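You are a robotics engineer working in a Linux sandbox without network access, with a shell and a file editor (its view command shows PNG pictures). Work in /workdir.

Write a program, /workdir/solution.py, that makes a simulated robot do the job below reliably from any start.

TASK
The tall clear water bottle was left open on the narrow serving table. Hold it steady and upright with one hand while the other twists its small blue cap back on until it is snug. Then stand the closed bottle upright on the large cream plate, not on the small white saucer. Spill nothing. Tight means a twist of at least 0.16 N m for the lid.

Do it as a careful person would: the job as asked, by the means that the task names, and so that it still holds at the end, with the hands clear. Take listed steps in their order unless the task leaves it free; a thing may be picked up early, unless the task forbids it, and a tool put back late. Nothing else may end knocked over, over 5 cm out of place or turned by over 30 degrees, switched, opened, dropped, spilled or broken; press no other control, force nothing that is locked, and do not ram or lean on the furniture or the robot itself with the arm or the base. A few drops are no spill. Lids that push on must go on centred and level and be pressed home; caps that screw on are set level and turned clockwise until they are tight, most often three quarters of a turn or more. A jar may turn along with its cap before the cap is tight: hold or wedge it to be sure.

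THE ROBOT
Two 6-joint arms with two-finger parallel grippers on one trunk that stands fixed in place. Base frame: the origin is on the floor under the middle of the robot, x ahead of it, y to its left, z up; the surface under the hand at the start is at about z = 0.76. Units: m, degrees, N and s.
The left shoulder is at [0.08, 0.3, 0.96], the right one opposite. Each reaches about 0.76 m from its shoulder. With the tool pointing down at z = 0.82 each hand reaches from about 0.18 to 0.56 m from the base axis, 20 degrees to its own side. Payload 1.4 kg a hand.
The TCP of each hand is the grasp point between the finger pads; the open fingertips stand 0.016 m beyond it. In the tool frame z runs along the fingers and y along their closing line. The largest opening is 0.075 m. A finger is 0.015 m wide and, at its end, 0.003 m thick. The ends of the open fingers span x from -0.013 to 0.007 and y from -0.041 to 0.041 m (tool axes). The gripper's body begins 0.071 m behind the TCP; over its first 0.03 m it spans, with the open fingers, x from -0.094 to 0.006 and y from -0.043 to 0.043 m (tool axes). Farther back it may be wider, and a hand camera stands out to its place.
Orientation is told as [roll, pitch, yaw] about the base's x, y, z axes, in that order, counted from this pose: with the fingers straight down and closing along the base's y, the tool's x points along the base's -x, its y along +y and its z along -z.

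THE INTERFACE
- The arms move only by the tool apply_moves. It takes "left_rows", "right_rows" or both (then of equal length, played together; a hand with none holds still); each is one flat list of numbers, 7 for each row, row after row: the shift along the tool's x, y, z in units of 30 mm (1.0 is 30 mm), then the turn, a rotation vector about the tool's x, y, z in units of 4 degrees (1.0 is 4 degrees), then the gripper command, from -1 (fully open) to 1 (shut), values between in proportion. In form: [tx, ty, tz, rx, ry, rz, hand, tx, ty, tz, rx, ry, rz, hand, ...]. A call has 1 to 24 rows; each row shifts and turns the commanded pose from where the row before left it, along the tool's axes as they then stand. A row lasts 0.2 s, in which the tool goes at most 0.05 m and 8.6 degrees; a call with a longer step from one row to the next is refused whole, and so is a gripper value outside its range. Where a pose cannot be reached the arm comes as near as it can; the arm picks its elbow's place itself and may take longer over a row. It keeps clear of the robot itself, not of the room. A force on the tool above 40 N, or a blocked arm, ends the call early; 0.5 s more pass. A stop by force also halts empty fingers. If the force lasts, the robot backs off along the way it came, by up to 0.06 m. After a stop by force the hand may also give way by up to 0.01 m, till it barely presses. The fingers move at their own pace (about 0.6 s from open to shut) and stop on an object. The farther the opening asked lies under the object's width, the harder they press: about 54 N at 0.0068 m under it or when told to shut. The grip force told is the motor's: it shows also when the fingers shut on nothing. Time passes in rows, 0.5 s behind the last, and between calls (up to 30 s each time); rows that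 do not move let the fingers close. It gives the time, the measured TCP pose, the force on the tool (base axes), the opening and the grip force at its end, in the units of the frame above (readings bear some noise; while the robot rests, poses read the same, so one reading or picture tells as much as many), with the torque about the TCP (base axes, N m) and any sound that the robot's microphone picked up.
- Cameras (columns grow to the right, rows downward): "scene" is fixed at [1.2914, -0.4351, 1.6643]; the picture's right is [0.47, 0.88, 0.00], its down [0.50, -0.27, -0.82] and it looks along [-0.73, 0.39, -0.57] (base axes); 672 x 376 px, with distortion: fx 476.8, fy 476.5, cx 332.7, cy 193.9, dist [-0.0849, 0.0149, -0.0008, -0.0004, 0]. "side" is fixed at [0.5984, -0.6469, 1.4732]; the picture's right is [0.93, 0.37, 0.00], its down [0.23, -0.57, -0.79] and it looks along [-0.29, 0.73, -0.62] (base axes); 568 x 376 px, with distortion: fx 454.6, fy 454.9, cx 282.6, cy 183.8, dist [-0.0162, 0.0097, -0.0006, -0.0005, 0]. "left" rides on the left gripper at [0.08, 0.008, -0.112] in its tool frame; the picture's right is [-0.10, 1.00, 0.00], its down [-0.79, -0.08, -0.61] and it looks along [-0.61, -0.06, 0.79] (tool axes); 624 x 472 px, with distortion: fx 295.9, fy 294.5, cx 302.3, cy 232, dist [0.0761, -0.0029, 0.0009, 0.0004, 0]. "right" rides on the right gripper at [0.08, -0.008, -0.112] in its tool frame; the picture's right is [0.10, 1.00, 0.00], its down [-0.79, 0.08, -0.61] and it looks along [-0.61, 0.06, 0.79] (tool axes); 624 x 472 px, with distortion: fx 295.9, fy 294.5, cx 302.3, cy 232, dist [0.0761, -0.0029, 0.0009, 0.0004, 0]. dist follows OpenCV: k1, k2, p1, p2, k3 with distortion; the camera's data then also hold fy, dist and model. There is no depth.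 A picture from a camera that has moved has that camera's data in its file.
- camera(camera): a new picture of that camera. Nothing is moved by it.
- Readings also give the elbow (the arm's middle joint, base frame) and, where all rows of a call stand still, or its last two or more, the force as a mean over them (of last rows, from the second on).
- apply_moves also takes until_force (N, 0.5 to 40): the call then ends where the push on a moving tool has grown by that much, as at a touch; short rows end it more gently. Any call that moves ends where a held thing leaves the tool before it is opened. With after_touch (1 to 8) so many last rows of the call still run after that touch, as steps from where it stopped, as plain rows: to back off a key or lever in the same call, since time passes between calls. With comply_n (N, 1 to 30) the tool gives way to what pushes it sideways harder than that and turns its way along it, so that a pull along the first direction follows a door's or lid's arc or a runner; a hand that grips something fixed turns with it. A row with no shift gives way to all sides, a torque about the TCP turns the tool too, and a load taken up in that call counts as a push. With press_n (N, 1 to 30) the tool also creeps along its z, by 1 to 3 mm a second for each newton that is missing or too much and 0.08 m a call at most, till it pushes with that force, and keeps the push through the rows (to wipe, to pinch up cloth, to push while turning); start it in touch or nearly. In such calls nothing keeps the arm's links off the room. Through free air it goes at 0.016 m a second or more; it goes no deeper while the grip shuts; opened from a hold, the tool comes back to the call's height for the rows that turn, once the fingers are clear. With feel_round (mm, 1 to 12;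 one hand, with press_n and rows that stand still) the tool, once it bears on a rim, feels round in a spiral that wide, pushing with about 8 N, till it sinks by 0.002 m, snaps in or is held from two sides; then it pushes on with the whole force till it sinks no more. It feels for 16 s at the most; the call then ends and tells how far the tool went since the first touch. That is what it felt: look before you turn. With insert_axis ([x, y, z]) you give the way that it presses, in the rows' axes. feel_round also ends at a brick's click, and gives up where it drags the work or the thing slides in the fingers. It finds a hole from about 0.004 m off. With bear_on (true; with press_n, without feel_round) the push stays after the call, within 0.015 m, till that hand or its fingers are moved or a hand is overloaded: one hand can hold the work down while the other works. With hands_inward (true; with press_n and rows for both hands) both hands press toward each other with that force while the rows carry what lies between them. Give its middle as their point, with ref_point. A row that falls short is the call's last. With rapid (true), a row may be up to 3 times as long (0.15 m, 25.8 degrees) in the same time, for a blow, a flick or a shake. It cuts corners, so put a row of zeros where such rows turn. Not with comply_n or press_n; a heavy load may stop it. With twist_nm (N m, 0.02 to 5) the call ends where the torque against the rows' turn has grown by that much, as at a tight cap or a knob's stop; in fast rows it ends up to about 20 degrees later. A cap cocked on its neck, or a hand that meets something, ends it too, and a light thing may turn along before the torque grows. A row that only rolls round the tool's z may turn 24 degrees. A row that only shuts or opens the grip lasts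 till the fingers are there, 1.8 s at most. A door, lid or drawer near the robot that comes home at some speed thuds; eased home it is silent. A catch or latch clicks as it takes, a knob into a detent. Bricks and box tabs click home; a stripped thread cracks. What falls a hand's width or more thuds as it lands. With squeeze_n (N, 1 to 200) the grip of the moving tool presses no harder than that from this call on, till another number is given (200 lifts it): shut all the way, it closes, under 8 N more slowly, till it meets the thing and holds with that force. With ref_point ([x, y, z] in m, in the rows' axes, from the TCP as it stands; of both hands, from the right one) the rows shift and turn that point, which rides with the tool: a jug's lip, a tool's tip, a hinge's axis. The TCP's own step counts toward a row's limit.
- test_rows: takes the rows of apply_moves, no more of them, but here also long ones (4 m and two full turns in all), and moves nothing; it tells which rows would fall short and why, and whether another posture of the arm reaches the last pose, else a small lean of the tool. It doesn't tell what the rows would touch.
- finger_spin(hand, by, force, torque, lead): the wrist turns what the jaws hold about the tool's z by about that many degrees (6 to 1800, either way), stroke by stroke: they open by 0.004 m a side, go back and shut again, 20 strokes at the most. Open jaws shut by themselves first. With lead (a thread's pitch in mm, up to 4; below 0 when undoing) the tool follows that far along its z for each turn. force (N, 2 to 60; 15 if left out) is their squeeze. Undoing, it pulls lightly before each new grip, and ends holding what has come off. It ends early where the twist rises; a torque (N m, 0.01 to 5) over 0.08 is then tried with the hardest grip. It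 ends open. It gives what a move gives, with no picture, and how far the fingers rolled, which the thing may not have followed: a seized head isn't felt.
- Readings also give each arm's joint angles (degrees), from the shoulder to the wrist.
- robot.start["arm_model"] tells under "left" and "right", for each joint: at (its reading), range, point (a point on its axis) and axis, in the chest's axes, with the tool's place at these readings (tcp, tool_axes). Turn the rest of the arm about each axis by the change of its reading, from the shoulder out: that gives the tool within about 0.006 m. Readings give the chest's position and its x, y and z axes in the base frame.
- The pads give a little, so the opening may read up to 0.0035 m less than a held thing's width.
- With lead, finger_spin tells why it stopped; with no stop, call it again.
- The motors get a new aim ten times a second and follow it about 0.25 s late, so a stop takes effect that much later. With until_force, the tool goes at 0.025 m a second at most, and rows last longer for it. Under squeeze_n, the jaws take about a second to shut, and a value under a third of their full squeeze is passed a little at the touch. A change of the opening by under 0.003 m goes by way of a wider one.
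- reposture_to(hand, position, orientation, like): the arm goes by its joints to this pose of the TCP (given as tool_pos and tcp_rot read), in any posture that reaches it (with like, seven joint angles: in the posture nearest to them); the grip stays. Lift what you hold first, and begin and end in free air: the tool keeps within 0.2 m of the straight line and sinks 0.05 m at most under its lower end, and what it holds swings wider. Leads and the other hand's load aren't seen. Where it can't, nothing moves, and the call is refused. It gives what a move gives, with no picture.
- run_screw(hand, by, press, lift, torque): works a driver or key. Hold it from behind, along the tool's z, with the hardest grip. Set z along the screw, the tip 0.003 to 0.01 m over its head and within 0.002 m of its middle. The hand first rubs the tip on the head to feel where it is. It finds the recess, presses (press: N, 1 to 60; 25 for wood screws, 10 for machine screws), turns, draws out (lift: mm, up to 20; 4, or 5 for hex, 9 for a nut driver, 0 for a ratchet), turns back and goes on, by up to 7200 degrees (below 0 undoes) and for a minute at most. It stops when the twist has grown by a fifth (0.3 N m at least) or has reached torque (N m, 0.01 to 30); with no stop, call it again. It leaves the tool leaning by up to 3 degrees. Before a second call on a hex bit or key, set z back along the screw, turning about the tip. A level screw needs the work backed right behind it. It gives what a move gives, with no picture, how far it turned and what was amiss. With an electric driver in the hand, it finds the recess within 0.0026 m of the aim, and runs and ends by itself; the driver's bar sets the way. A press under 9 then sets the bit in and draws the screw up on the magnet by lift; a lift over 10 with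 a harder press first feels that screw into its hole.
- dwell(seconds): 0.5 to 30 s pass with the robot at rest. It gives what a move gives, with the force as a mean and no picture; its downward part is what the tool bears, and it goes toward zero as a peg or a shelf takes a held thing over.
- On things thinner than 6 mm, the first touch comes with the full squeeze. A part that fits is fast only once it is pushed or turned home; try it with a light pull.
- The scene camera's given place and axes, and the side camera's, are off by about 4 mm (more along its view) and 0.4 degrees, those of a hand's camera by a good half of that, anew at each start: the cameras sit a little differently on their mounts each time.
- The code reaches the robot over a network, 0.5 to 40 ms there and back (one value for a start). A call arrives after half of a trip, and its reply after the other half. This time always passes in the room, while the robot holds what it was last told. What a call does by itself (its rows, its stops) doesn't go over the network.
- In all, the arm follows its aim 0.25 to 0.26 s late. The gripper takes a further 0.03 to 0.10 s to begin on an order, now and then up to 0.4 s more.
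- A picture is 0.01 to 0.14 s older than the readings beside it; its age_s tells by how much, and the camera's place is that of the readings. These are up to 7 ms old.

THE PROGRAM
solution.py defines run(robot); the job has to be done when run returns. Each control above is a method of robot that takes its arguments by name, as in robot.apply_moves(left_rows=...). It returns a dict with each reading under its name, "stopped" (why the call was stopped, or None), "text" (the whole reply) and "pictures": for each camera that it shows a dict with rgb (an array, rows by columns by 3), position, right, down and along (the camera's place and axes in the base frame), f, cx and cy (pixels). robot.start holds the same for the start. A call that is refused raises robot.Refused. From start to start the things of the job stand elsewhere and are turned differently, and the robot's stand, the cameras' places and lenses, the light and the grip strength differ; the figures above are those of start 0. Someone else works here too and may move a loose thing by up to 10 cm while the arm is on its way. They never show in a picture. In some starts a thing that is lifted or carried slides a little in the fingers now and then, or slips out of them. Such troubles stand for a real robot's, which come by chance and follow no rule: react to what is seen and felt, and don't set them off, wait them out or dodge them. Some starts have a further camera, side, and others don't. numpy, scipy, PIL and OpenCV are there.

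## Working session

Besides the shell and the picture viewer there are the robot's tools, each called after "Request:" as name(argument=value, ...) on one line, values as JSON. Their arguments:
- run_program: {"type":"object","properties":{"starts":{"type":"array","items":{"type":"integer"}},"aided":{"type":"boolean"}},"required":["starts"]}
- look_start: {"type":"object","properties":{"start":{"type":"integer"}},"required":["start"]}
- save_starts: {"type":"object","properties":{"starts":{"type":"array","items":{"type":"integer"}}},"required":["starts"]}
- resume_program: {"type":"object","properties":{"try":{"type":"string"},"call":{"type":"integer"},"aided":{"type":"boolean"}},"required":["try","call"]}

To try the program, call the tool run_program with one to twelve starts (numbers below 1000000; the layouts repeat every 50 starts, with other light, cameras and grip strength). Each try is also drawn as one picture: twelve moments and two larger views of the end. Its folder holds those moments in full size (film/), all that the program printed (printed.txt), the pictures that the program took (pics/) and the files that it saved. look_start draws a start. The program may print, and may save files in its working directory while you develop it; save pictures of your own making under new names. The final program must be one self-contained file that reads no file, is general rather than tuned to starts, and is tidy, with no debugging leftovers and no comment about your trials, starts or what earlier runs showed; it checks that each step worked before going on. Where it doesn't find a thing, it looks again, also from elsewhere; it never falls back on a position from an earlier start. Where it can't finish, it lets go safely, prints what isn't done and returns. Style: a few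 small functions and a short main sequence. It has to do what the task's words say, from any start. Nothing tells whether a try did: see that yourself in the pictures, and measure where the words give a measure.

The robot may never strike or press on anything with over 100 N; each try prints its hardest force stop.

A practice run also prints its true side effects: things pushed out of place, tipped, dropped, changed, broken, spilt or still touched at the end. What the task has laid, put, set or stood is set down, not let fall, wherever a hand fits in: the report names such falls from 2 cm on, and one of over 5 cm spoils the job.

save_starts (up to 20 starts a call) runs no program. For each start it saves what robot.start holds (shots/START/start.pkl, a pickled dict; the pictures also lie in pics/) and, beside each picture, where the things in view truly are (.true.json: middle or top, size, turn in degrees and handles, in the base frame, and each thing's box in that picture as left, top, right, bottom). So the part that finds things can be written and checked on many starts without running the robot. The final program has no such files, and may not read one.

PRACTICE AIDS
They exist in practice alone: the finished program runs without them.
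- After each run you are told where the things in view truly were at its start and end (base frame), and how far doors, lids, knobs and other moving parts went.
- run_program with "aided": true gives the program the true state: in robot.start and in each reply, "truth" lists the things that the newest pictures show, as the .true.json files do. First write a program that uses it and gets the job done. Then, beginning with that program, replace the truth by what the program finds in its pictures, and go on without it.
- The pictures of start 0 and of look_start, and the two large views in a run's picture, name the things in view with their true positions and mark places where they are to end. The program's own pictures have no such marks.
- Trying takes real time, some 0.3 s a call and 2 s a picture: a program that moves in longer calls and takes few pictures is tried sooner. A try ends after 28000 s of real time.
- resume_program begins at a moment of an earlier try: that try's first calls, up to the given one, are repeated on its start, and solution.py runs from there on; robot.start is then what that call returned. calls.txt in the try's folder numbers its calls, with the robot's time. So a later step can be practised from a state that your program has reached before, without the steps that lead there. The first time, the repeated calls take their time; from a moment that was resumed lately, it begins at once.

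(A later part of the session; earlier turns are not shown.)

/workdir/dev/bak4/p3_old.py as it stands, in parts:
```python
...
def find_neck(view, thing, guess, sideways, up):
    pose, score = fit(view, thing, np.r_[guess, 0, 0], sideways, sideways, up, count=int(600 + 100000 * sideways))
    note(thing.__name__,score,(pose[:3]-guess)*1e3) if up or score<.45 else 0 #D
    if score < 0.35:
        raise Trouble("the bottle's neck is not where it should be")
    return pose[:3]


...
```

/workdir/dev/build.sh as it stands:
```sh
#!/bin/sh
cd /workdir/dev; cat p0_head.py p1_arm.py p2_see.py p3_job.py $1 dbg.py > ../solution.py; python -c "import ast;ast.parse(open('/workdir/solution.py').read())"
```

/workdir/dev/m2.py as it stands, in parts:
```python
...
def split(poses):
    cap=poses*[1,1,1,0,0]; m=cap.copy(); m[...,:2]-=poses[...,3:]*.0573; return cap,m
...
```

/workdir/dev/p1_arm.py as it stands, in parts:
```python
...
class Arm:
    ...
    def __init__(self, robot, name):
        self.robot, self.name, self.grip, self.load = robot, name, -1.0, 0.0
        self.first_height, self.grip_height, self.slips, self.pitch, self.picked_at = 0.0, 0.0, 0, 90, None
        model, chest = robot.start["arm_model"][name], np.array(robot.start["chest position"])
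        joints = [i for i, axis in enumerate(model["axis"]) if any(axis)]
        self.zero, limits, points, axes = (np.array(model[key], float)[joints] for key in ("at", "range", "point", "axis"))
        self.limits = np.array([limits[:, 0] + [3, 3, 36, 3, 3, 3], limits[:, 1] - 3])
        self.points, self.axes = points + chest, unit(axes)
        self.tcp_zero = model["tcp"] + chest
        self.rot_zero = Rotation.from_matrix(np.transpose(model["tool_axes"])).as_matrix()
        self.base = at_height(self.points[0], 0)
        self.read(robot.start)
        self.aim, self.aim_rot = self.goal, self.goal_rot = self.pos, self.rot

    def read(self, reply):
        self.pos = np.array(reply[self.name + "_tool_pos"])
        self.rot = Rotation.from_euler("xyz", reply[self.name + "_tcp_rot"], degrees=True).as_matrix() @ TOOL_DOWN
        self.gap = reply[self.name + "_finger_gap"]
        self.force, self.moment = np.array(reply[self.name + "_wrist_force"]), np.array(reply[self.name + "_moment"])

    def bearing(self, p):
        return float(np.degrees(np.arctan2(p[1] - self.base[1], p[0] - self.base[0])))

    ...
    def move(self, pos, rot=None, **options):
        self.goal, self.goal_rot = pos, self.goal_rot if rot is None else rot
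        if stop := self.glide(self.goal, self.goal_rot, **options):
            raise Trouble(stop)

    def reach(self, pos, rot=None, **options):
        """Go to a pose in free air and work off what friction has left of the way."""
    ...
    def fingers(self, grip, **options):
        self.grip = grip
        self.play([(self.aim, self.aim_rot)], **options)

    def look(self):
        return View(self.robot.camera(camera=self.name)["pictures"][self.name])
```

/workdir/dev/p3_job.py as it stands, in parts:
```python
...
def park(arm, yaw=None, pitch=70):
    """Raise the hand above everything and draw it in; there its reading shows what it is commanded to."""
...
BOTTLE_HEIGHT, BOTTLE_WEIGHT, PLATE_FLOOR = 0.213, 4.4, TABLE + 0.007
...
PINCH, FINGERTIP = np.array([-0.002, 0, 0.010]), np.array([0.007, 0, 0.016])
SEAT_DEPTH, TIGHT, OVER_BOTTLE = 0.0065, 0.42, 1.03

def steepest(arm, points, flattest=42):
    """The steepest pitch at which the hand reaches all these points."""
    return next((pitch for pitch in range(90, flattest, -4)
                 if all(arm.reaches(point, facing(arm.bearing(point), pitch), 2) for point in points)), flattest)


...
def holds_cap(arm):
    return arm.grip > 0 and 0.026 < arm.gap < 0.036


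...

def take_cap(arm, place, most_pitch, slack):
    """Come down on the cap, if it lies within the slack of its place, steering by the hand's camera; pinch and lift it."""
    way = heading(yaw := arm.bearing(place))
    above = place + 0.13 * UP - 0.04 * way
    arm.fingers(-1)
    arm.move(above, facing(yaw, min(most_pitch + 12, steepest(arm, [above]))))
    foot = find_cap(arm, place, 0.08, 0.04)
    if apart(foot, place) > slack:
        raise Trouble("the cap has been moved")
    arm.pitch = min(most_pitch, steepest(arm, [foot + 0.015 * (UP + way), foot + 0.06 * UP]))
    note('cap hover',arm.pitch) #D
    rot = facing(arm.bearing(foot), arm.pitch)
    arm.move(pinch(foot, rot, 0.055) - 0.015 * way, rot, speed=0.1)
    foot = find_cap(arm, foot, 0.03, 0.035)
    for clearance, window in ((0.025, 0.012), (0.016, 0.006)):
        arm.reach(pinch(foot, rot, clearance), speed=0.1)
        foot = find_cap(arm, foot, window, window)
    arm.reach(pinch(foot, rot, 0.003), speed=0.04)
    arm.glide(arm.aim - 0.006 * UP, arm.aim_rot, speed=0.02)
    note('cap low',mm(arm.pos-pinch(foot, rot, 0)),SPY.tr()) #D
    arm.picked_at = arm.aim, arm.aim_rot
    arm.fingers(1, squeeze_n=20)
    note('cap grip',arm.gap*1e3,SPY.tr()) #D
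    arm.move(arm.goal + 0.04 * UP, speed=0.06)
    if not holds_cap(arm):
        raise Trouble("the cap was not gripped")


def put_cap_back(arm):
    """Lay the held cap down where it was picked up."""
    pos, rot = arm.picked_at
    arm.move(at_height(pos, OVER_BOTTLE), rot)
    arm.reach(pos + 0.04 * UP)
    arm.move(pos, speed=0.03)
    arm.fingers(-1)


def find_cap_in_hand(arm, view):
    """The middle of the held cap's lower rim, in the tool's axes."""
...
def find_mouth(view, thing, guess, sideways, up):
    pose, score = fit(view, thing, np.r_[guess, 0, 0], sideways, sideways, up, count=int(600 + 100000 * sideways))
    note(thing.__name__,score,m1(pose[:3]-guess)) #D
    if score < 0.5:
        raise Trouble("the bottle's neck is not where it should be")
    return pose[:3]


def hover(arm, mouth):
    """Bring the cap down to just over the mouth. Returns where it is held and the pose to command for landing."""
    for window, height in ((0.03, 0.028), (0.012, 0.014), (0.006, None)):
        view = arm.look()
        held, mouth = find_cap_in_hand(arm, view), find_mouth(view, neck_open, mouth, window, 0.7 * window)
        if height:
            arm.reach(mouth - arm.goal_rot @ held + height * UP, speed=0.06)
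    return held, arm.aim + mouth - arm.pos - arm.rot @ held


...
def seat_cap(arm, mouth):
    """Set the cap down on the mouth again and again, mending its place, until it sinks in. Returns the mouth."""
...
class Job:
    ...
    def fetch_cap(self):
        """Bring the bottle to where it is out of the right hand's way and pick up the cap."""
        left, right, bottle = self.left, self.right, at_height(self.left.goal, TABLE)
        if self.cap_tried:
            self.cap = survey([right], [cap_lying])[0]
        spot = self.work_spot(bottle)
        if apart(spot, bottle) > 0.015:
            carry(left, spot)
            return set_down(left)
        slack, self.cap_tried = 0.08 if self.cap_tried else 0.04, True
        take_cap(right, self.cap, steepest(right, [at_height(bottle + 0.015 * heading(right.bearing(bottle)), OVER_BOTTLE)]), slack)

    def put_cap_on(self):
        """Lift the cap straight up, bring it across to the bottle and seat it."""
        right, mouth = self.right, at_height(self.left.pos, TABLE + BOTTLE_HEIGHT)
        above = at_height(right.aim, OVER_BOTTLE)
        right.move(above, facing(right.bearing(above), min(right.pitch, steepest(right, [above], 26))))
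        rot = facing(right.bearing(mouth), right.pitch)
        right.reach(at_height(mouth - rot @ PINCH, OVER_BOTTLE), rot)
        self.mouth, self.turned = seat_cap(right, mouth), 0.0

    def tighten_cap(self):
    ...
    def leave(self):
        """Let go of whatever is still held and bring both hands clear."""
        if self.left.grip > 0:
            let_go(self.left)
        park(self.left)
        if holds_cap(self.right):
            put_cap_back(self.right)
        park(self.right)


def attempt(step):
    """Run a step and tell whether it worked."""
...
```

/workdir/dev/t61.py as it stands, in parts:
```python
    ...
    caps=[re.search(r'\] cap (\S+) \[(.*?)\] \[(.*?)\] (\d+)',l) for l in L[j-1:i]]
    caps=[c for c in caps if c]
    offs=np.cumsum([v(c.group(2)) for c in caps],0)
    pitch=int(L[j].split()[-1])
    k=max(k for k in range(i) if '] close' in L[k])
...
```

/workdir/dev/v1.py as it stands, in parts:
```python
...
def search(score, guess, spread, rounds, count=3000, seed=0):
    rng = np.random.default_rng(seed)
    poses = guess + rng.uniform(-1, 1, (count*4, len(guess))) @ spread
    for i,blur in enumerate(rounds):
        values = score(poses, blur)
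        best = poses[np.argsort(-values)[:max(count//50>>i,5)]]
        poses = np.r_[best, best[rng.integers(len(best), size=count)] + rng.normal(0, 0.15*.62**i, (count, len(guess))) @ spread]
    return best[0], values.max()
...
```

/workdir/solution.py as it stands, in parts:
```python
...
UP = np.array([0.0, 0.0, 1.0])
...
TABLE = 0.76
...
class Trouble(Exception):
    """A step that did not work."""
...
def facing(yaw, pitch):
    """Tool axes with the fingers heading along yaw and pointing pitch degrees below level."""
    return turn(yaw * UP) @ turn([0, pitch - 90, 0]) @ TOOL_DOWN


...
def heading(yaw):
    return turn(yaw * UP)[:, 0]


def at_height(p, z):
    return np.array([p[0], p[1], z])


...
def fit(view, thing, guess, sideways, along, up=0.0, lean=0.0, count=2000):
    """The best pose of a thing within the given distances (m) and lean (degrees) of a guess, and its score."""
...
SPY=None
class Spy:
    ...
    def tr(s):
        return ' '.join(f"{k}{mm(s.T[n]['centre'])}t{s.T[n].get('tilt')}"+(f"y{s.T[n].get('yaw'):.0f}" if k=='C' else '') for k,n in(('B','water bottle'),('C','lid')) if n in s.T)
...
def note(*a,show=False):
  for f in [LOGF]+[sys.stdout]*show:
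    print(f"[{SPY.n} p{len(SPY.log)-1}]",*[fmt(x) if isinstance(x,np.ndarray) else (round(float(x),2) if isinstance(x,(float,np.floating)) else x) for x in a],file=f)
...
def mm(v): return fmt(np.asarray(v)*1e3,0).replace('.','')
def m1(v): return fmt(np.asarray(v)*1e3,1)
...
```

```bash
cd /workdir; sed -i "s/    pitch=int(L\[j\].split()\[-1\])/    pitch=int(caps[-1].group(4))/" dev/t61.py; timeout 100 python3 dev/t61.py
```

```text
Traceback (most recent call last):
  File "/workdir/dev/t61.py", line 16, in <module>
    pitch=int(caps[-1].group(4))
              ~~~~^^^^
IndexError: list index out of range
```

```bash
cd /workdir; sed -i "s/    caps=\[c for c in caps if c\]/    caps=[c for c in caps if c]\n    if len(caps)<2: continue/" dev/t61.py; timeout 100 python3 dev/t61.py
```

```text
96
042_start200   L 0 p66 0.71 neck[6. 8. 4.] C-B[-5. -7. 40.] cap1 [-3.  8.  6.] capN [-6. 11.  3.] left [-10.  -6.  14.]
050_start250   L 0 p66 0.73 neck[11.  5.  3.] C-B[-13.  -8.  40.] cap1 [ 3.  2. -0.] capN [0. 6. 0.] left [-13. -10.  12.]
059_start1101  L 1 p78 0.79 neck[ 3. 11. -5.] C-B[ 1. -8. 46.] cap1 [3. 3. 1.] capN [ 4.  2. -1.] left [  4. -16.  21.]
060_start1101  L 1 p78 0.78 neck[-0. 13. -3.] C-B[ 3. -8. 46.] cap1 [3. 3. 1.] capN [ 4.  3. -1.] left [  4. -16.  21.]
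046_start152   L 2 p66 0.71 neck[11. 13.  0.] C-B[-14. -10.  44.] cap1 [-11.   1.   4.] capN [-9. -2.  0.] left [-11. -11.  24.]
050_start252   L 2 p62 0.73 neck[15.  8. -5.] C-B[-17.  -9.  46.] cap1 [ 3.  4. -0.] capN [ 7.  4. -4.] left [-5. -8. 21.]
050_start253   L 3 p73 0.61 neck[11. -7. -9.] C-B[-17.   9.  52.] cap1 [-5. 10.  2.] capN [ 9.  2. -8.] left [ 6.  1. 31.]
057_start403   L 3 p74 0.81 neck[ 6. -5. -8.] C-B[-11.   6.  54.] cap1 [-10.  12.   3.] capN [ 3.  5. -8.] left [-10. -11.  32.]
046_start204   L 4 p66 0.73 neck[  4. -10.  -4.] C-B[-4.  9. 52.] cap1 [ 1. -3. -2.] capN [11. -6. -7.] left [14.  0. 14.]
050_start254   L 4 p62 0.75 neck[  3. -16.  -6.] C-B[-6. 11. 52.] cap1 [-7. -2. -6.] capN [  4.  -3. -12.] left [ 4.  1. 10.]
046_start205   L 5 p78 0.65 neck[12. -1.  0.] C-B[-7. -1. 46.] cap1 [-17.   3.   4.] capN [-17.   5.   1.] left [-22.   8.  12.]
054_start255   L 5 p78 0.66 neck[6. 2. 1.] C-B[-1. -2. 44.] cap1 [-12.  -7.   8.] capN [-10.  -6.   3.] left [-10.  -3.  14.]
050_start256   L 6 p58 0.75 neck[ 0.  2. -1.] C-B[ 0. -1. 46.] cap1 [ 2. -2.  5.] capN [ 7. -8.  0.] left [ 2. -1.  1.]
060_start206   L 6 p62 0.83 neck[-1. -0.  0.] C-B[ 0.  1. 46.] cap1 [-2.  2.  8.] capN [ 3. -1.  2.] left [ 8. -8. -1.]
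055_start7     L 7 p78 0.59 neck[ 10. -12.  -0.] C-B[-6. 13. 48.] cap1 [-4. -2.  6.] capN [0. 2. 2.] left [ 4. 16.  9.]
056_start7     L 7 p78 0.60 neck[ 10. -13.  -0.] C-B[-10.  11.  48.] cap1 [-4. -2.  6.] capN [0. 1. 0.] left [ 0. 14.  9.]
047_start258   L 8 p58 0.77 neck[ 4. -1. -6.] C-B[-9.  0. 48.] cap1 [-5.  1. -2.] capN [ 2.  0. -6.] left [ 3. -4. 11.]
047_start259   L 9 p66 0.80 neck[10.  7.  5.] C-B[-8. -4. 40.] cap1 [-2.  7.  4.] capN [-2.  9.  3.] left [ 2. -5. 30.]
054_start260   L10 p74 0.69 neck[15. -1.  6.] C-B[-9.  1. 44.] cap1 [-0. -1.  8.] capN [-5.  4.  8.] left [-23.  12.   6.]
054_start261   L11 p66 0.75 neck[-3. -4. -5.] C-B[ 0.  1. 52.] cap1 [-2.  1.  2.] capN [ 7.  2. -5.] left [ 7. -1.  2.]
054_start262   L12 p78 0.69 neck[15.  3.  1.] C-B[-12.  -1.  46.] cap1 [-8.  5. 11.] capN [-5.  7.  4.] left [-54.   3.  28.]
057_start63    L13 p46 0.81 neck[ 17. -11.  -2.] C-B[-19.   8.  50.] cap1 [-1. -7.  4.] capN [ 8. -1. -4.] left [-7.  9. 13.]
060_start463   L13 p41 0.86 neck[ 17. -12.  -2.] C-B[-14.  12.  50.] cap1 [ 6. -5. -1.] capN [13.  1. -6.] left [ 7. 34.  5.]
054_start264   L14 p78 0.68 neck[-1.  4. -1.] C-B[ 2. -1. 44.] cap1 [ 4. -0.  2.] capN [0. 1. 2.] left [ 1.  8. -3.]
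054_start265   L15 p62 0.74 neck[8. 3. 3.] C-B[-4. -5. 44.] cap1 [-2.  8.  8.] capN [-1.  8.  3.] left [-5. -8.  9.]
054_start266   L16 p74 0.67 neck[13.  1. -3.] C-B[-12.  -3.  46.] cap1 [ 2. -2.  6.] capN [ 7. -1. -1.] left [-1. -5. 18.]
047_start267   L17 p58 0.73 neck[-8.  1.  5.] C-B[ 7.  0. 36.] cap1 [-6. -1.  8.] capN [-6. -7.  4.] left [  6.  -5. -14.]
057_start417   L17 p54 0.87 neck[-3.  2.  4.] C-B[ 5. -1. 46.] cap1 [ 1. -0.  7.] capN [ 1. -6.  3.] left [  3.   4. -13.]
047_start268   L18 p66 0.71 neck[6. 5. 0.] C-B[-9. -6. 46.] cap1 [ 4. -2.  5.] capN [ 9.  0. -2.] left [ 6. -6.  7.]
054_start269   L19 p78 0.63 neck[-4.  2.  2.] C-B[ 7.  0. 46.] cap1 [-4. 13. 12.] capN [-2. 14.  5.] left [ 8. -1.  4.]
054_start270   L20 p74 0.67 neck[-1. -2. -2.] C-B[-2.  2. 48.] cap1 [-6. -1.  1.] capN [ 0.  3. -4.] left [6. 8. 9.]
047_start271   L21 p58 0.69 neck[4. 3. 4.] C-B[-2. -1. 42.] cap1 [ 3. 12. 10.] capN [ 2. 10.  5.] left [-14.   5.   8.]
047_start272   L22 p50 0.75 neck[ 0.  7. 10.] C-B[ 0. -7. 36.] cap1 [-6.  2. 14.] capN [-9. -4.  9.] left [ -1. -16.   7.]
054_start273   L23 p70 0.69 neck[-4.  6.  6.] C-B[ 9. -5. 38.] cap1 [-3.  6.  8.] capN [-9. 11.  8.] left [-13. -48. -12.]
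057_start324   L24 p42 0.79 neck[ -3.  -7. -11.] C-B[-4.  1. 60.] cap1 [  3. -13. -13.] capN [ 16.  -5. -16.] left [14. -0. -6.]
057_start424   L24 p42 0.77 neck[  4.  -4. -14.] C-B[-7.  0. 56.] cap1 [  4.  -6. -12.] capN [ 18.   6. -13.] left [12.  9. -5.]
054_start275   L25 p78 0.62 neck[17.  5. -2.] C-B[-12.  -2.  46.] cap1 [-1. -7.  1.] capN [-2. -8.  1.] left [-59. -32.  28.]
054_start276   L26 p78 0.69 neck[-1.  2.  1.] C-B[ 7.  1. 40.] cap1 [ 8. -9. 10.] capN [13.  1.  3.] left [  6.   6. -11.]
059_start428   L28 p74 0.83 neck[ -8. -16.  -3.] C-B[-1. 11. 50.] cap1 [-11.  18.   4.] capN [  6.  13. -10.] left [22.  5. -3.]
060_start478   L28 p74 0.83 neck[ -5. -14.  -7.] C-B[-5. 11. 48.] cap1 [ 5. 15. -0.] capN [ 22.   9. -11.] left [15.  7. -1.]
059_start429   L29 p74 0.82 neck[-4.  1.  0.] C-B[ 2.  0. 48.] cap1 [-6.  0.  5.] capN [ 1. -2. -2.] left [  0. -15.  11.]
059_start430   L30 p70 0.82 neck[-4. 13. 10.] C-B[ 8. -7. 34.] cap1 [ 1.  4. 10.] capN [-6.  3. 10.] left [-8. -6.  2.]
059_start431   L31 p74 0.80 neck[12. -1. -6.] C-B[-14.  -1.  48.] cap1 [-0.  3. -1.] capN [ 7.  4. -5.] left [ 7. -0. 32.]
059_start432   L32 p78 0.78 neck[-5.  5. -2.] C-B[ 5.  3. 46.] cap1 [ 5. 11.  7.] capN [10. 11.  1.] left [14.  1.  8.]
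050_start283   L33 p62 0.72 neck[9. 9. 6.] C-B[-6. -3. 42.] cap1 [-3. 10.  8.] capN [-6.  8.  6.] left [ -1. -14.  29.]
059_start434   L34 p58 0.90 neck[-2.  4.  2.] C-B[ 2. -4. 44.] cap1 [-2.  2.  5.] capN [-2.  3.  2.] left [ 3. -5. -0.]
059_start435   L35 p74 0.81 neck[13.  4. -1.] C-B[-8. -4. 40.] cap1 [ -5. -15.   3.] capN [ -5. -14.   0.] left [-13. -11.  22.]
059_start436   L36 p70 0.85 neck[ 5.  0. -0.] C-B[-4. -3. 46.] cap1 [-6. -4.  3.] capN [-3.  0.  0.] left [-6. -4.  9.]
059_start437   L37 p74 0.82 neck[14. 13.  4.] C-B[-12. -14.  40.] cap1 [  7. -17.  12.] capN [  7. -12.   5.] left [-13. -18.  34.]
059_start438   L38 p74 0.77 neck[16.  9.  1.] C-B[-14. -10.  46.] cap1 [-11.  -3.   6.] capN [-9. -3.  2.] left [-16. -20.  37.]
059_start439   L39 p62 0.90 neck[-6.  2.  2.] C-B[ 6. -3. 42.] cap1 [7. 1. 4.] capN [8. 5. 0.] left [  4.   4. -14.]
060_start440   L40 p78 0.84 neck[ 2. -5. -2.] C-B[-5.  5. 46.] cap1 [-10.  -7.   3.] capN [-5. -6. -4.] left [-9. -3. 11.]
060_start442   L42 p78 0.79 neck[14. 12.  1.] C-B[-12.  -9.  44.] cap1 [-4. -1. 11.] capN [-5.  0.  5.] left [-19.  -3.  14.]
060_start443   L43 p70 0.79 neck[ 2.  6. -0.] C-B[ 1. -3. 46.] cap1 [2. 7. 6.] capN [0. 7. 3.] left [4. 1. 8.]
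060_start444   L44 p78 0.83 neck[3. 3. 5.] C-B[-1.  0. 44.] cap1 [-2.  0. 12.] capN [ 0. -1.  7.] left [-5. -4. -0.]
060_start445   L45 p74 0.85 neck[ 6.  2. -1.] C-B[-7. -5. 44.] cap1 [-4.  4.  0.] capN [-3.  7. -1.] left [-10.   1.  16.]
057_start46    L46 p42 0.80 neck[ 4. 15. 15.] C-B[ -1. -14.  32.] cap1 [-11.  17.  21.] capN [-13.  21.  15.] left [-9. -3.  4.]
057_start96    L46 p42 0.84 neck[-5. 27. 13.] C-B[  6. -25.  32.] cap1 [-1. 11. 17.] capN [-5. 13. 13.] left [ -4. -11.   6.]
060_start447   L47 p70 0.86 neck[-4. -4.  4.] C-B[ 6.  3. 44.] cap1 [5. 4. 3.] capN [4. 4. 2.] left [ 11.   7. -10.]
047_start298   L48 p66 0.73 neck[10.  1.  2.] C-B[-13.  -3.  38.] cap1 [-14.   4.  10.] capN [-6.  1.  0.] left [-9. -6. 20.]
060_start448   L48 p62 0.87 neck[12. 10. -1.] C-B[-22. -10.  44.] cap1 [1. 8. 5.] capN [13.  6. -3.] left [ -0. -11.  24.]
057_start449   L49 p54 0.87 neck[23. 19. 22.] C-B[-17. -18.  24.] cap1 [22. -4. 25.] capN [10. -6. 21.] left [-12. -28.  25.]
060_start499   L49 p54 0.41 neck[-30. -21.  20.] C-B[-31. -12.  22.] cap1 [19. 11. 28.] capN [ 1. 13. 18.] left [-16. -22.  30.]
```

```bash
cd /workdir; grep -h "TROUBLE" runs/0[456]*/notes.txt | sed 's/^\[[^]]*\] //; s/ B\[.*//' | sort | uniq -c | sort -rn; echo; grep -H "in hand" runs/0[456]*/notes.txt | python3 -c "
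import sys,re
for l in sys.stdin:
    m=re.search(r'in hand (\S+) \[(.*?)\]',l)
    v=[float(x) for x in m.group(2).split(',')]
    if v[2]<-4 or v[2]>4 or float(m.group(1))<.55: print(l[5:120].strip())
" | awk -F: '{c[$1]++; if(c[$1]<3)print}' | head -40; tail -12 runs/060_start499/notes.txt | cut -c1-200
```

```text
     63 TROUBLE not everything was found on the table
     35 TROUBLE stopped in row 3 (right hand): the force on the tool passed its limit at 40 N (the readings are from after the stop); the commanded pose is now the measured one
     21 TROUBLE the bottle was not gripped
     20 TROUBLE the bottle slipped in the hand
     19 TROUBLE the cap is not seen on the mouth
     18 TROUBLE the bottle's neck is not where it should be
     13 TROUBLE the bottle has been moved
      9 TROUBLE the cap has been moved
      6 TROUBLE the right hand did not get to its place
      4 TROUBLE the bottle is out of reach
      2 TROUBLE the cap is not where it was seen
      2 TROUBLE the bottle slipped out of the hand
      1 TROUBLE the cap was lowered and met nothing
      1 TROUBLE stopped in row 5 (right hand): the held thing left the tool; the commanded pose is now the measured one
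      1 TROUBLE stopped in row 5 (left hand): the arm was blocked; the commanded pose is now the measured one
      1 TROUBLE stopped in row 2 (right hand): the force on the tool passed its limit at 40 N (the readings are from after the stop); the commanded pose is now the measured one
      1 TROUBLE stopped in row 1 (right hand): the force on the tool passed its limit at 40 N (the readings are from after the stop); the commanded pose is now the measured one

041_start153/notes.txt:[111 p28] in hand 0.49 [8.0,0.7,-3.0] B[461,-199,867]t0 C[449,-196,1027]t1y-56
041_start153/notes.txt:[115 p29] in hand 0.51 [7.9,0.9,-3.0] B[461,-199,867]t0 C[449,-198,1011]t1y-56
041_start163/notes.txt:[121 p29] in hand 0.5 [-0.7,1.8,2.1] B[411,153,867]t0 C[412,152,993]t1y-30
041_start176/notes.txt:[124 p35] in hand 0.76 [3.0,0.8,-5.9] B[386,-230,867]t0 C[387,-230,1005]t6y-44
041_start176/notes.txt:[127 p36] in hand 0.78 [3.1,0.6,-6.0] B[386,-230,867]t0 C[388,-230,995]t6y-44
041_start194/notes.txt:[127 p38] in hand 0.58 [4.2,-0.2,-4.6] B[331,-95,867]t1 C[334,-101,1017]t1y-21
041_start194/notes.txt:[135 p40] in hand 0.55 [4.9,0.6,-6.7] B[331,-95,867]t1 C[328,-97,999]t1y-21
041_start196/notes.txt:[241 p76] in hand 0.52 [-1.2,-0.5,2.4] B[400,92,867]t0 C[413,77,1003]t1y-30
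041_start196/notes.txt:[250 p78] in hand 0.49 [-0.9,-0.4,2.2] B[400,92,867]t0 C[403,94,993]t1y-30
042_start201/notes.txt:[164 p37] in hand 0.75 [-0.9,1.3,-4.2] B[393,-176,867]t1 C[390,-179,1010]t5y-58
042_start201/notes.txt:[172 p39] in hand 0.78 [-0.4,1.4,-4.9] B[393,-176,867]t1 C[391,-175,992]t5y-58
042_start203/notes.txt:[103 p27] in hand 0.43 [6.8,-0.6,-0.6] B[461,-188,867]t1 C[458,-192,1027]t5y-62
042_start203/notes.txt:[107 p28] in hand 0.43 [7.7,-0.8,-1.4] B[461,-188,867]t1 C[449,-188,1011]t5y-62
042_start213/notes.txt:[109 p28] in hand 0.53 [0.9,0.4,2.0] B[410,152,867]t1 C[411,153,991]t2y-29
042_start224/notes.txt:[74 p20] in hand 0.57 [-2.9,-4.5,4.6] B[485,108,867]t0 C[481,111,1030]t1y-22
042_start224/notes.txt:[78 p21] in hand 0.58 [-2.2,-3.5,4.7] B[485,108,867]t0 C[483,106,1008]t1y-22
046_start153/notes.txt:[104 p28] in hand 0.56 [5.7,0.1,-5.1] B[467,-197,866]t0 C[455,-195,1024]t7y-62
046_start153/notes.txt:[108 p29] in hand 0.57 [4.7,-0.2,-4.1] B[467,-197,866]t0 C[456,-197,1010]t7y-62
046_start196/notes.txt:[81 p21] in hand 0.58 [-2.6,-2.2,4.1] B[418,92,867]t2 C[413,76,1005]t1y-30
046_start196/notes.txt:[89 p23] in hand 0.54 [-2.2,-1.8,4.5] B[418,92,867]t2 C[421,92,994]t0y-31
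046_start204/notes.txt:[72 p21] in hand 0.5 [4.5,1.0,3.4] B[479,-89,867]t1 C[475,-80,1025]t1y-71
046_start204/notes.txt:[75 p22] in hand 0.48 [4.7,1.6,3.1] B[479,-89,867]t1 C[475,-89,1010]t1y-71
046_start205/notes.txt:[73 p20] in hand 0.65 [6.1,1.6,-4.5] B[376,-131,867]t1 C[369,-132,1019]t0y-62
046_start205/notes.txt:[80 p22] in hand 0.68 [5.7,1.5,-4.1] B[376,-131,867]t1 C[373,-134,1001]t1y-62
046_start224/notes.txt:[75 p21] in hand 0.56 [-3.9,-5.2,5.5] B[488,107,867]t0 C[480,110,1029]t1y-22
046_start224/notes.txt:[80 p22] in hand 0.6 [-3.4,-5.3,5.1] B[488,107,867]t0 C[486,106,1005]t1y-22
047_start257/notes.txt:[68 p17] in hand 0.58 [5.9,5.2,-4.4] B[352,-138,867]t0 C[345,-132,1020]t1y-63
047_start257/notes.txt:[73 p19] in hand 0.53 [5.9,4.6,-3.7] B[352,-138,867]t0 C[347,-144,1000]t1y-63
047_start267/notes.txt:[68 p17] in hand 0.73 [1.3,2.1,-4.2] B[485,-33,866]t0 C[492,-33,1009]t2y-71
047_start274/notes.txt:[75 p21] in hand 0.56 [-6.8,-4.3,5.4] B[487,106,867]t0 C[478,108,1029]t6y-22
047_start274/notes.txt:[80 p22] in hand 0.53 [-7.0,-4.1,5.8] B[487,106,867]t0 C[487,105,1004]t6y-22
050_start251/notes.txt:[113 p29] in hand 0.54 [6.5,2.2,-2.2] B[411,-188,867]t1 C[408,-188,995]t1y-66
050_start253/notes.txt:[117 p30] in hand 0.48 [6.7,3.9,-3.8] B[459,-173,867]t0 C[442,-164,1025]t1y-53
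050_start253/notes.txt:[121 p31] in hand 0.51 [6.7,4.2,-3.6] B[459,-173,867]t0 C[444,-175,1013]t1y-53
050_start254/notes.txt:[76 p21] in hand 0.5 [3.8,-0.9,1.5] B[494,-102,867]t0 C[488,-91,1026]t1y-74
050_start254/notes.txt:[81 p22] in hand 0.5 [4.6,-0.7,0.8] B[494,-102,867]t0 C[488,-104,1009]t1y-73
050_start296/notes.txt:[80 p22] in hand 0.57 [-0.6,-0.2,4.3] B[388,125,867]t1 C[396,105,1004]t0y-27
050_start296/notes.txt:[84 p23] in hand 0.58 [-0.7,-0.2,4.4] B[388,125,867]t1 C[391,126,1010]t0y-27
050_start313/notes.txt:[102 p27] in hand 0.49 [-0.0,-2.6,2.2] B[417,161,866]t0 C[407,170,1023]t1y-31
050_start313/notes.txt:[107 p28] in hand 0.52 [-0.2,-2.9,2.6] B[417,161,866]t0 C[419,160,1011]t1y-31
[211 p47] in hand 0.89 [-2.2,0.2,-9.1] B[548,-110,868]t3 C[516,-119,987]t4y-75
[211 p47] neck_open 0.41 [-28.6,-21.0,18.6]
[211 p47] TROUBLE the bottle's neck is not where it should be B[548,-110,868]t3 C[516,-119,987]t4y-75
[218 p48] in hand 0.88 [-1.6,0.4,-9.1] B[548,-110,868]t3 C[517,-120,986]t3y-75
[218 p48] neck_open 0.41 [-29.9,-20.7,19.1]
[218 p48] TROUBLE the bottle's neck is not where it should be B[548,-110,868]t3 C[517,-120,986]t3y-75
[224 p49] in hand 0.9 [-2.0,0.6,-9.1] B[548,-110,868]t3 C[516,-118,986]t4y-75
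[224 p49] neck_open 0.4 [-27.3,-21.7,17.8]
[224 p49] TROUBLE the bottle's neck is not where it should be B[548,-110,868]t3 C[516,-118,986]t4y-75
[232 p49] TEXT put_cap_back ['heard: thud', 'stopped in row 5 (right hand): the held thing left the tool;']
[232 p49] TROUBLE stopped in row 5 (right hand): the held thing left the tool; the commanded pose is now the measured one B[545,-105,866]t0 C[817,-255,693]t9y-151
[234 p51] time 268.1
```

```bash
cd /workdir/dev; mkdir -p bak7; cp p?_*.py bak7/; python3 - <<'EOF'
import re
s=open('p3_job.py').read()
def rep(a,b):
    global s
    assert s.count(a)==1,(a,s.count(a))
    s=s.replace(a,b)
rep("SEAT_DEPTH, TIGHT, OVER_BOTTLE = 0.0065, 0.42, 1.03","SEAT_DEPTH, TIGHT, OVER_BOTTLE = 0.0065, 0.42, 0.27")
rep('''def take_cap(arm, place, most_pitch, slack):
    """Come down on the cap, if it lies within the slack of its place, steering by the hand's camera; pinch and lift it."""
    way = heading(yaw := arm.bearing(place))
    above = place + 0.13 * UP - 0.04 * way
    arm.fingers(-1)
    arm.move(above, facing(yaw, min(most_pitch + 12, steepest(arm, [above]))))
''','''def take_cap(arm, place, slack, bottle):
    """Come down on the cap, if it lies within the slack of its place, steering by the hand's camera; pinch and lift it."""
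    def pitch_over_bottle(table):
        return steepest(arm, [at_height(bottle + 0.015 * heading(arm.bearing(bottle)), table + OVER_BOTTLE)])

    way = heading(yaw := arm.bearing(place))
    above = place + 0.13 * UP - 0.04 * way
    arm.fingers(-1)
    arm.move(above, facing(yaw, min(pitch_over_bottle(TABLE) + 12, steepest(arm, [above]))))
''')
rep("arm.pitch = min(most_pitch, steepest(arm, [foot + 0.015 * (UP + way), foot + 0.06 * UP]))",
    "arm.pitch = min(pitch_over_bottle(foot[2] - 0.005), steepest(arm, [foot + 0.015 * (UP + way), foot + 0.06 * UP]))")
rep("    arm.picked_at = arm.aim, arm.aim_rot\n","    arm.picked_at, arm.table = (arm.aim, arm.aim_rot), foot[2]\n")
rep("arm.move(at_height(pos, OVER_BOTTLE), rot)","arm.move(at_height(pos, arm.table + OVER_BOTTLE), rot)")
rep('''def hover(arm, mouth):
    """Bring the cap down to just over the mouth. Returns where it is held and the pose to command for landing."""
    for window, height in ((0.03, 0.028), (0.012, 0.014), (0.006, None)):
        view = arm.look()
        held, mouth = find_cap_in_hand(arm, view), find_mouth(view, neck_open, mouth, window, 0.7 * window)
        if height:
            arm.reach(mouth - arm.goal_rot @ held + height * UP, speed=0.06)
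''','''def find_neck(arm, bottle):
    """Hold the cap high over the bottle, at one place after another, until the neck is in view. Returns the mouth."""
    rot, guess = facing(yaw := arm.bearing(bottle), arm.pitch), at_height(bottle, arm.table + BOTTLE_HEIGHT)
    for shift in [0] + [0.035 * heading(yaw + angle) for angle in (0, -90, 90, 180)]:
        arm.move(at_height(bottle - rot @ PINCH + shift, arm.table + OVER_BOTTLE), rot)
        pose, score = fit(arm.look(), neck_open, np.r_[guess, 0, 0], 0.04, 0.04, 0.016, count=5000)
        note('neck',score,m1(pose[:3]-guess),mm(arm.pos-arm.goal),SPY.tr(),show=bool(score<.7)) #D
        if score > 0.55:
            return pose[:3]
    raise Trouble("the bottle's neck is not found")


def hover(arm, mouth):
    """Bring the cap down to just over the mouth. Returns where it is held and the pose to command for landing."""
    held = find_cap_in_hand(arm, arm.look())
    for height, window in ((0.028, 0.012), (0.014, 0.006)):
        arm.reach(mouth - arm.goal_rot @ held + height * UP, speed=0.06)
        view = arm.look()
        held, mouth = find_cap_in_hand(arm, view), find_mouth(view, neck_open, mouth, window, 0.7 * window)
''')
rep("take_cap(right, self.cap, steepest(right, [at_height(bottle + 0.015 * heading(right.bearing(bottle)), OVER_BOTTLE)]), slack)",
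    "take_cap(right, self.cap, slack, bottle)")
rep('''        right, mouth = self.right, at_height(self.left.pos, TABLE + BOTTLE_HEIGHT)
        above = at_height(right.aim, OVER_BOTTLE)
        right.move(above, facing(right.bearing(above), min(right.pitch, steepest(right, [above], 26))))
        rot = facing(right.bearing(mouth), right.pitch)
        right.reach(at_height(mouth - rot @ PINCH, OVER_BOTTLE), rot)
        self.mouth, self.turned = seat_cap(right, mouth), 0.0
''','''        right = self.right
        above = at_height(right.aim, right.table + OVER_BOTTLE)
        right.move(above, facing(right.bearing(above), min(right.pitch, steepest(right, [above], 26))))
        self.mouth, self.turned = seat_cap(right, find_neck(right, self.left.pos)), 0.0
''')
rep('''        if holds_cap(self.right):
            put_cap_back(self.right)
        park(self.right)
''','''        if holds_cap(self.right):
            attempt(lambda: put_cap_back(self.right))
        park(self.right)
''')
open('p3_job.py','w').write(s)
s=open('p1_arm.py').read()
rep("        self.first_height, self.grip_height, self.slips, self.pitch, self.picked_at = 0.0, 0.0, 0, 90, None\n",
"""        self.first_height, self.grip_height, self.slips = 0.0, 0.0, 0
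        self.pitch, self.picked_at, self.table = 90, None, TABLE  # table: its height as this arm reads it
""")
open('p1_arm.py','w').write(s)
EOF
./build.sh; cd ..; python3 -c "import ast;ast.parse(open('solution.py').read())"
```

```text
(no output)
```

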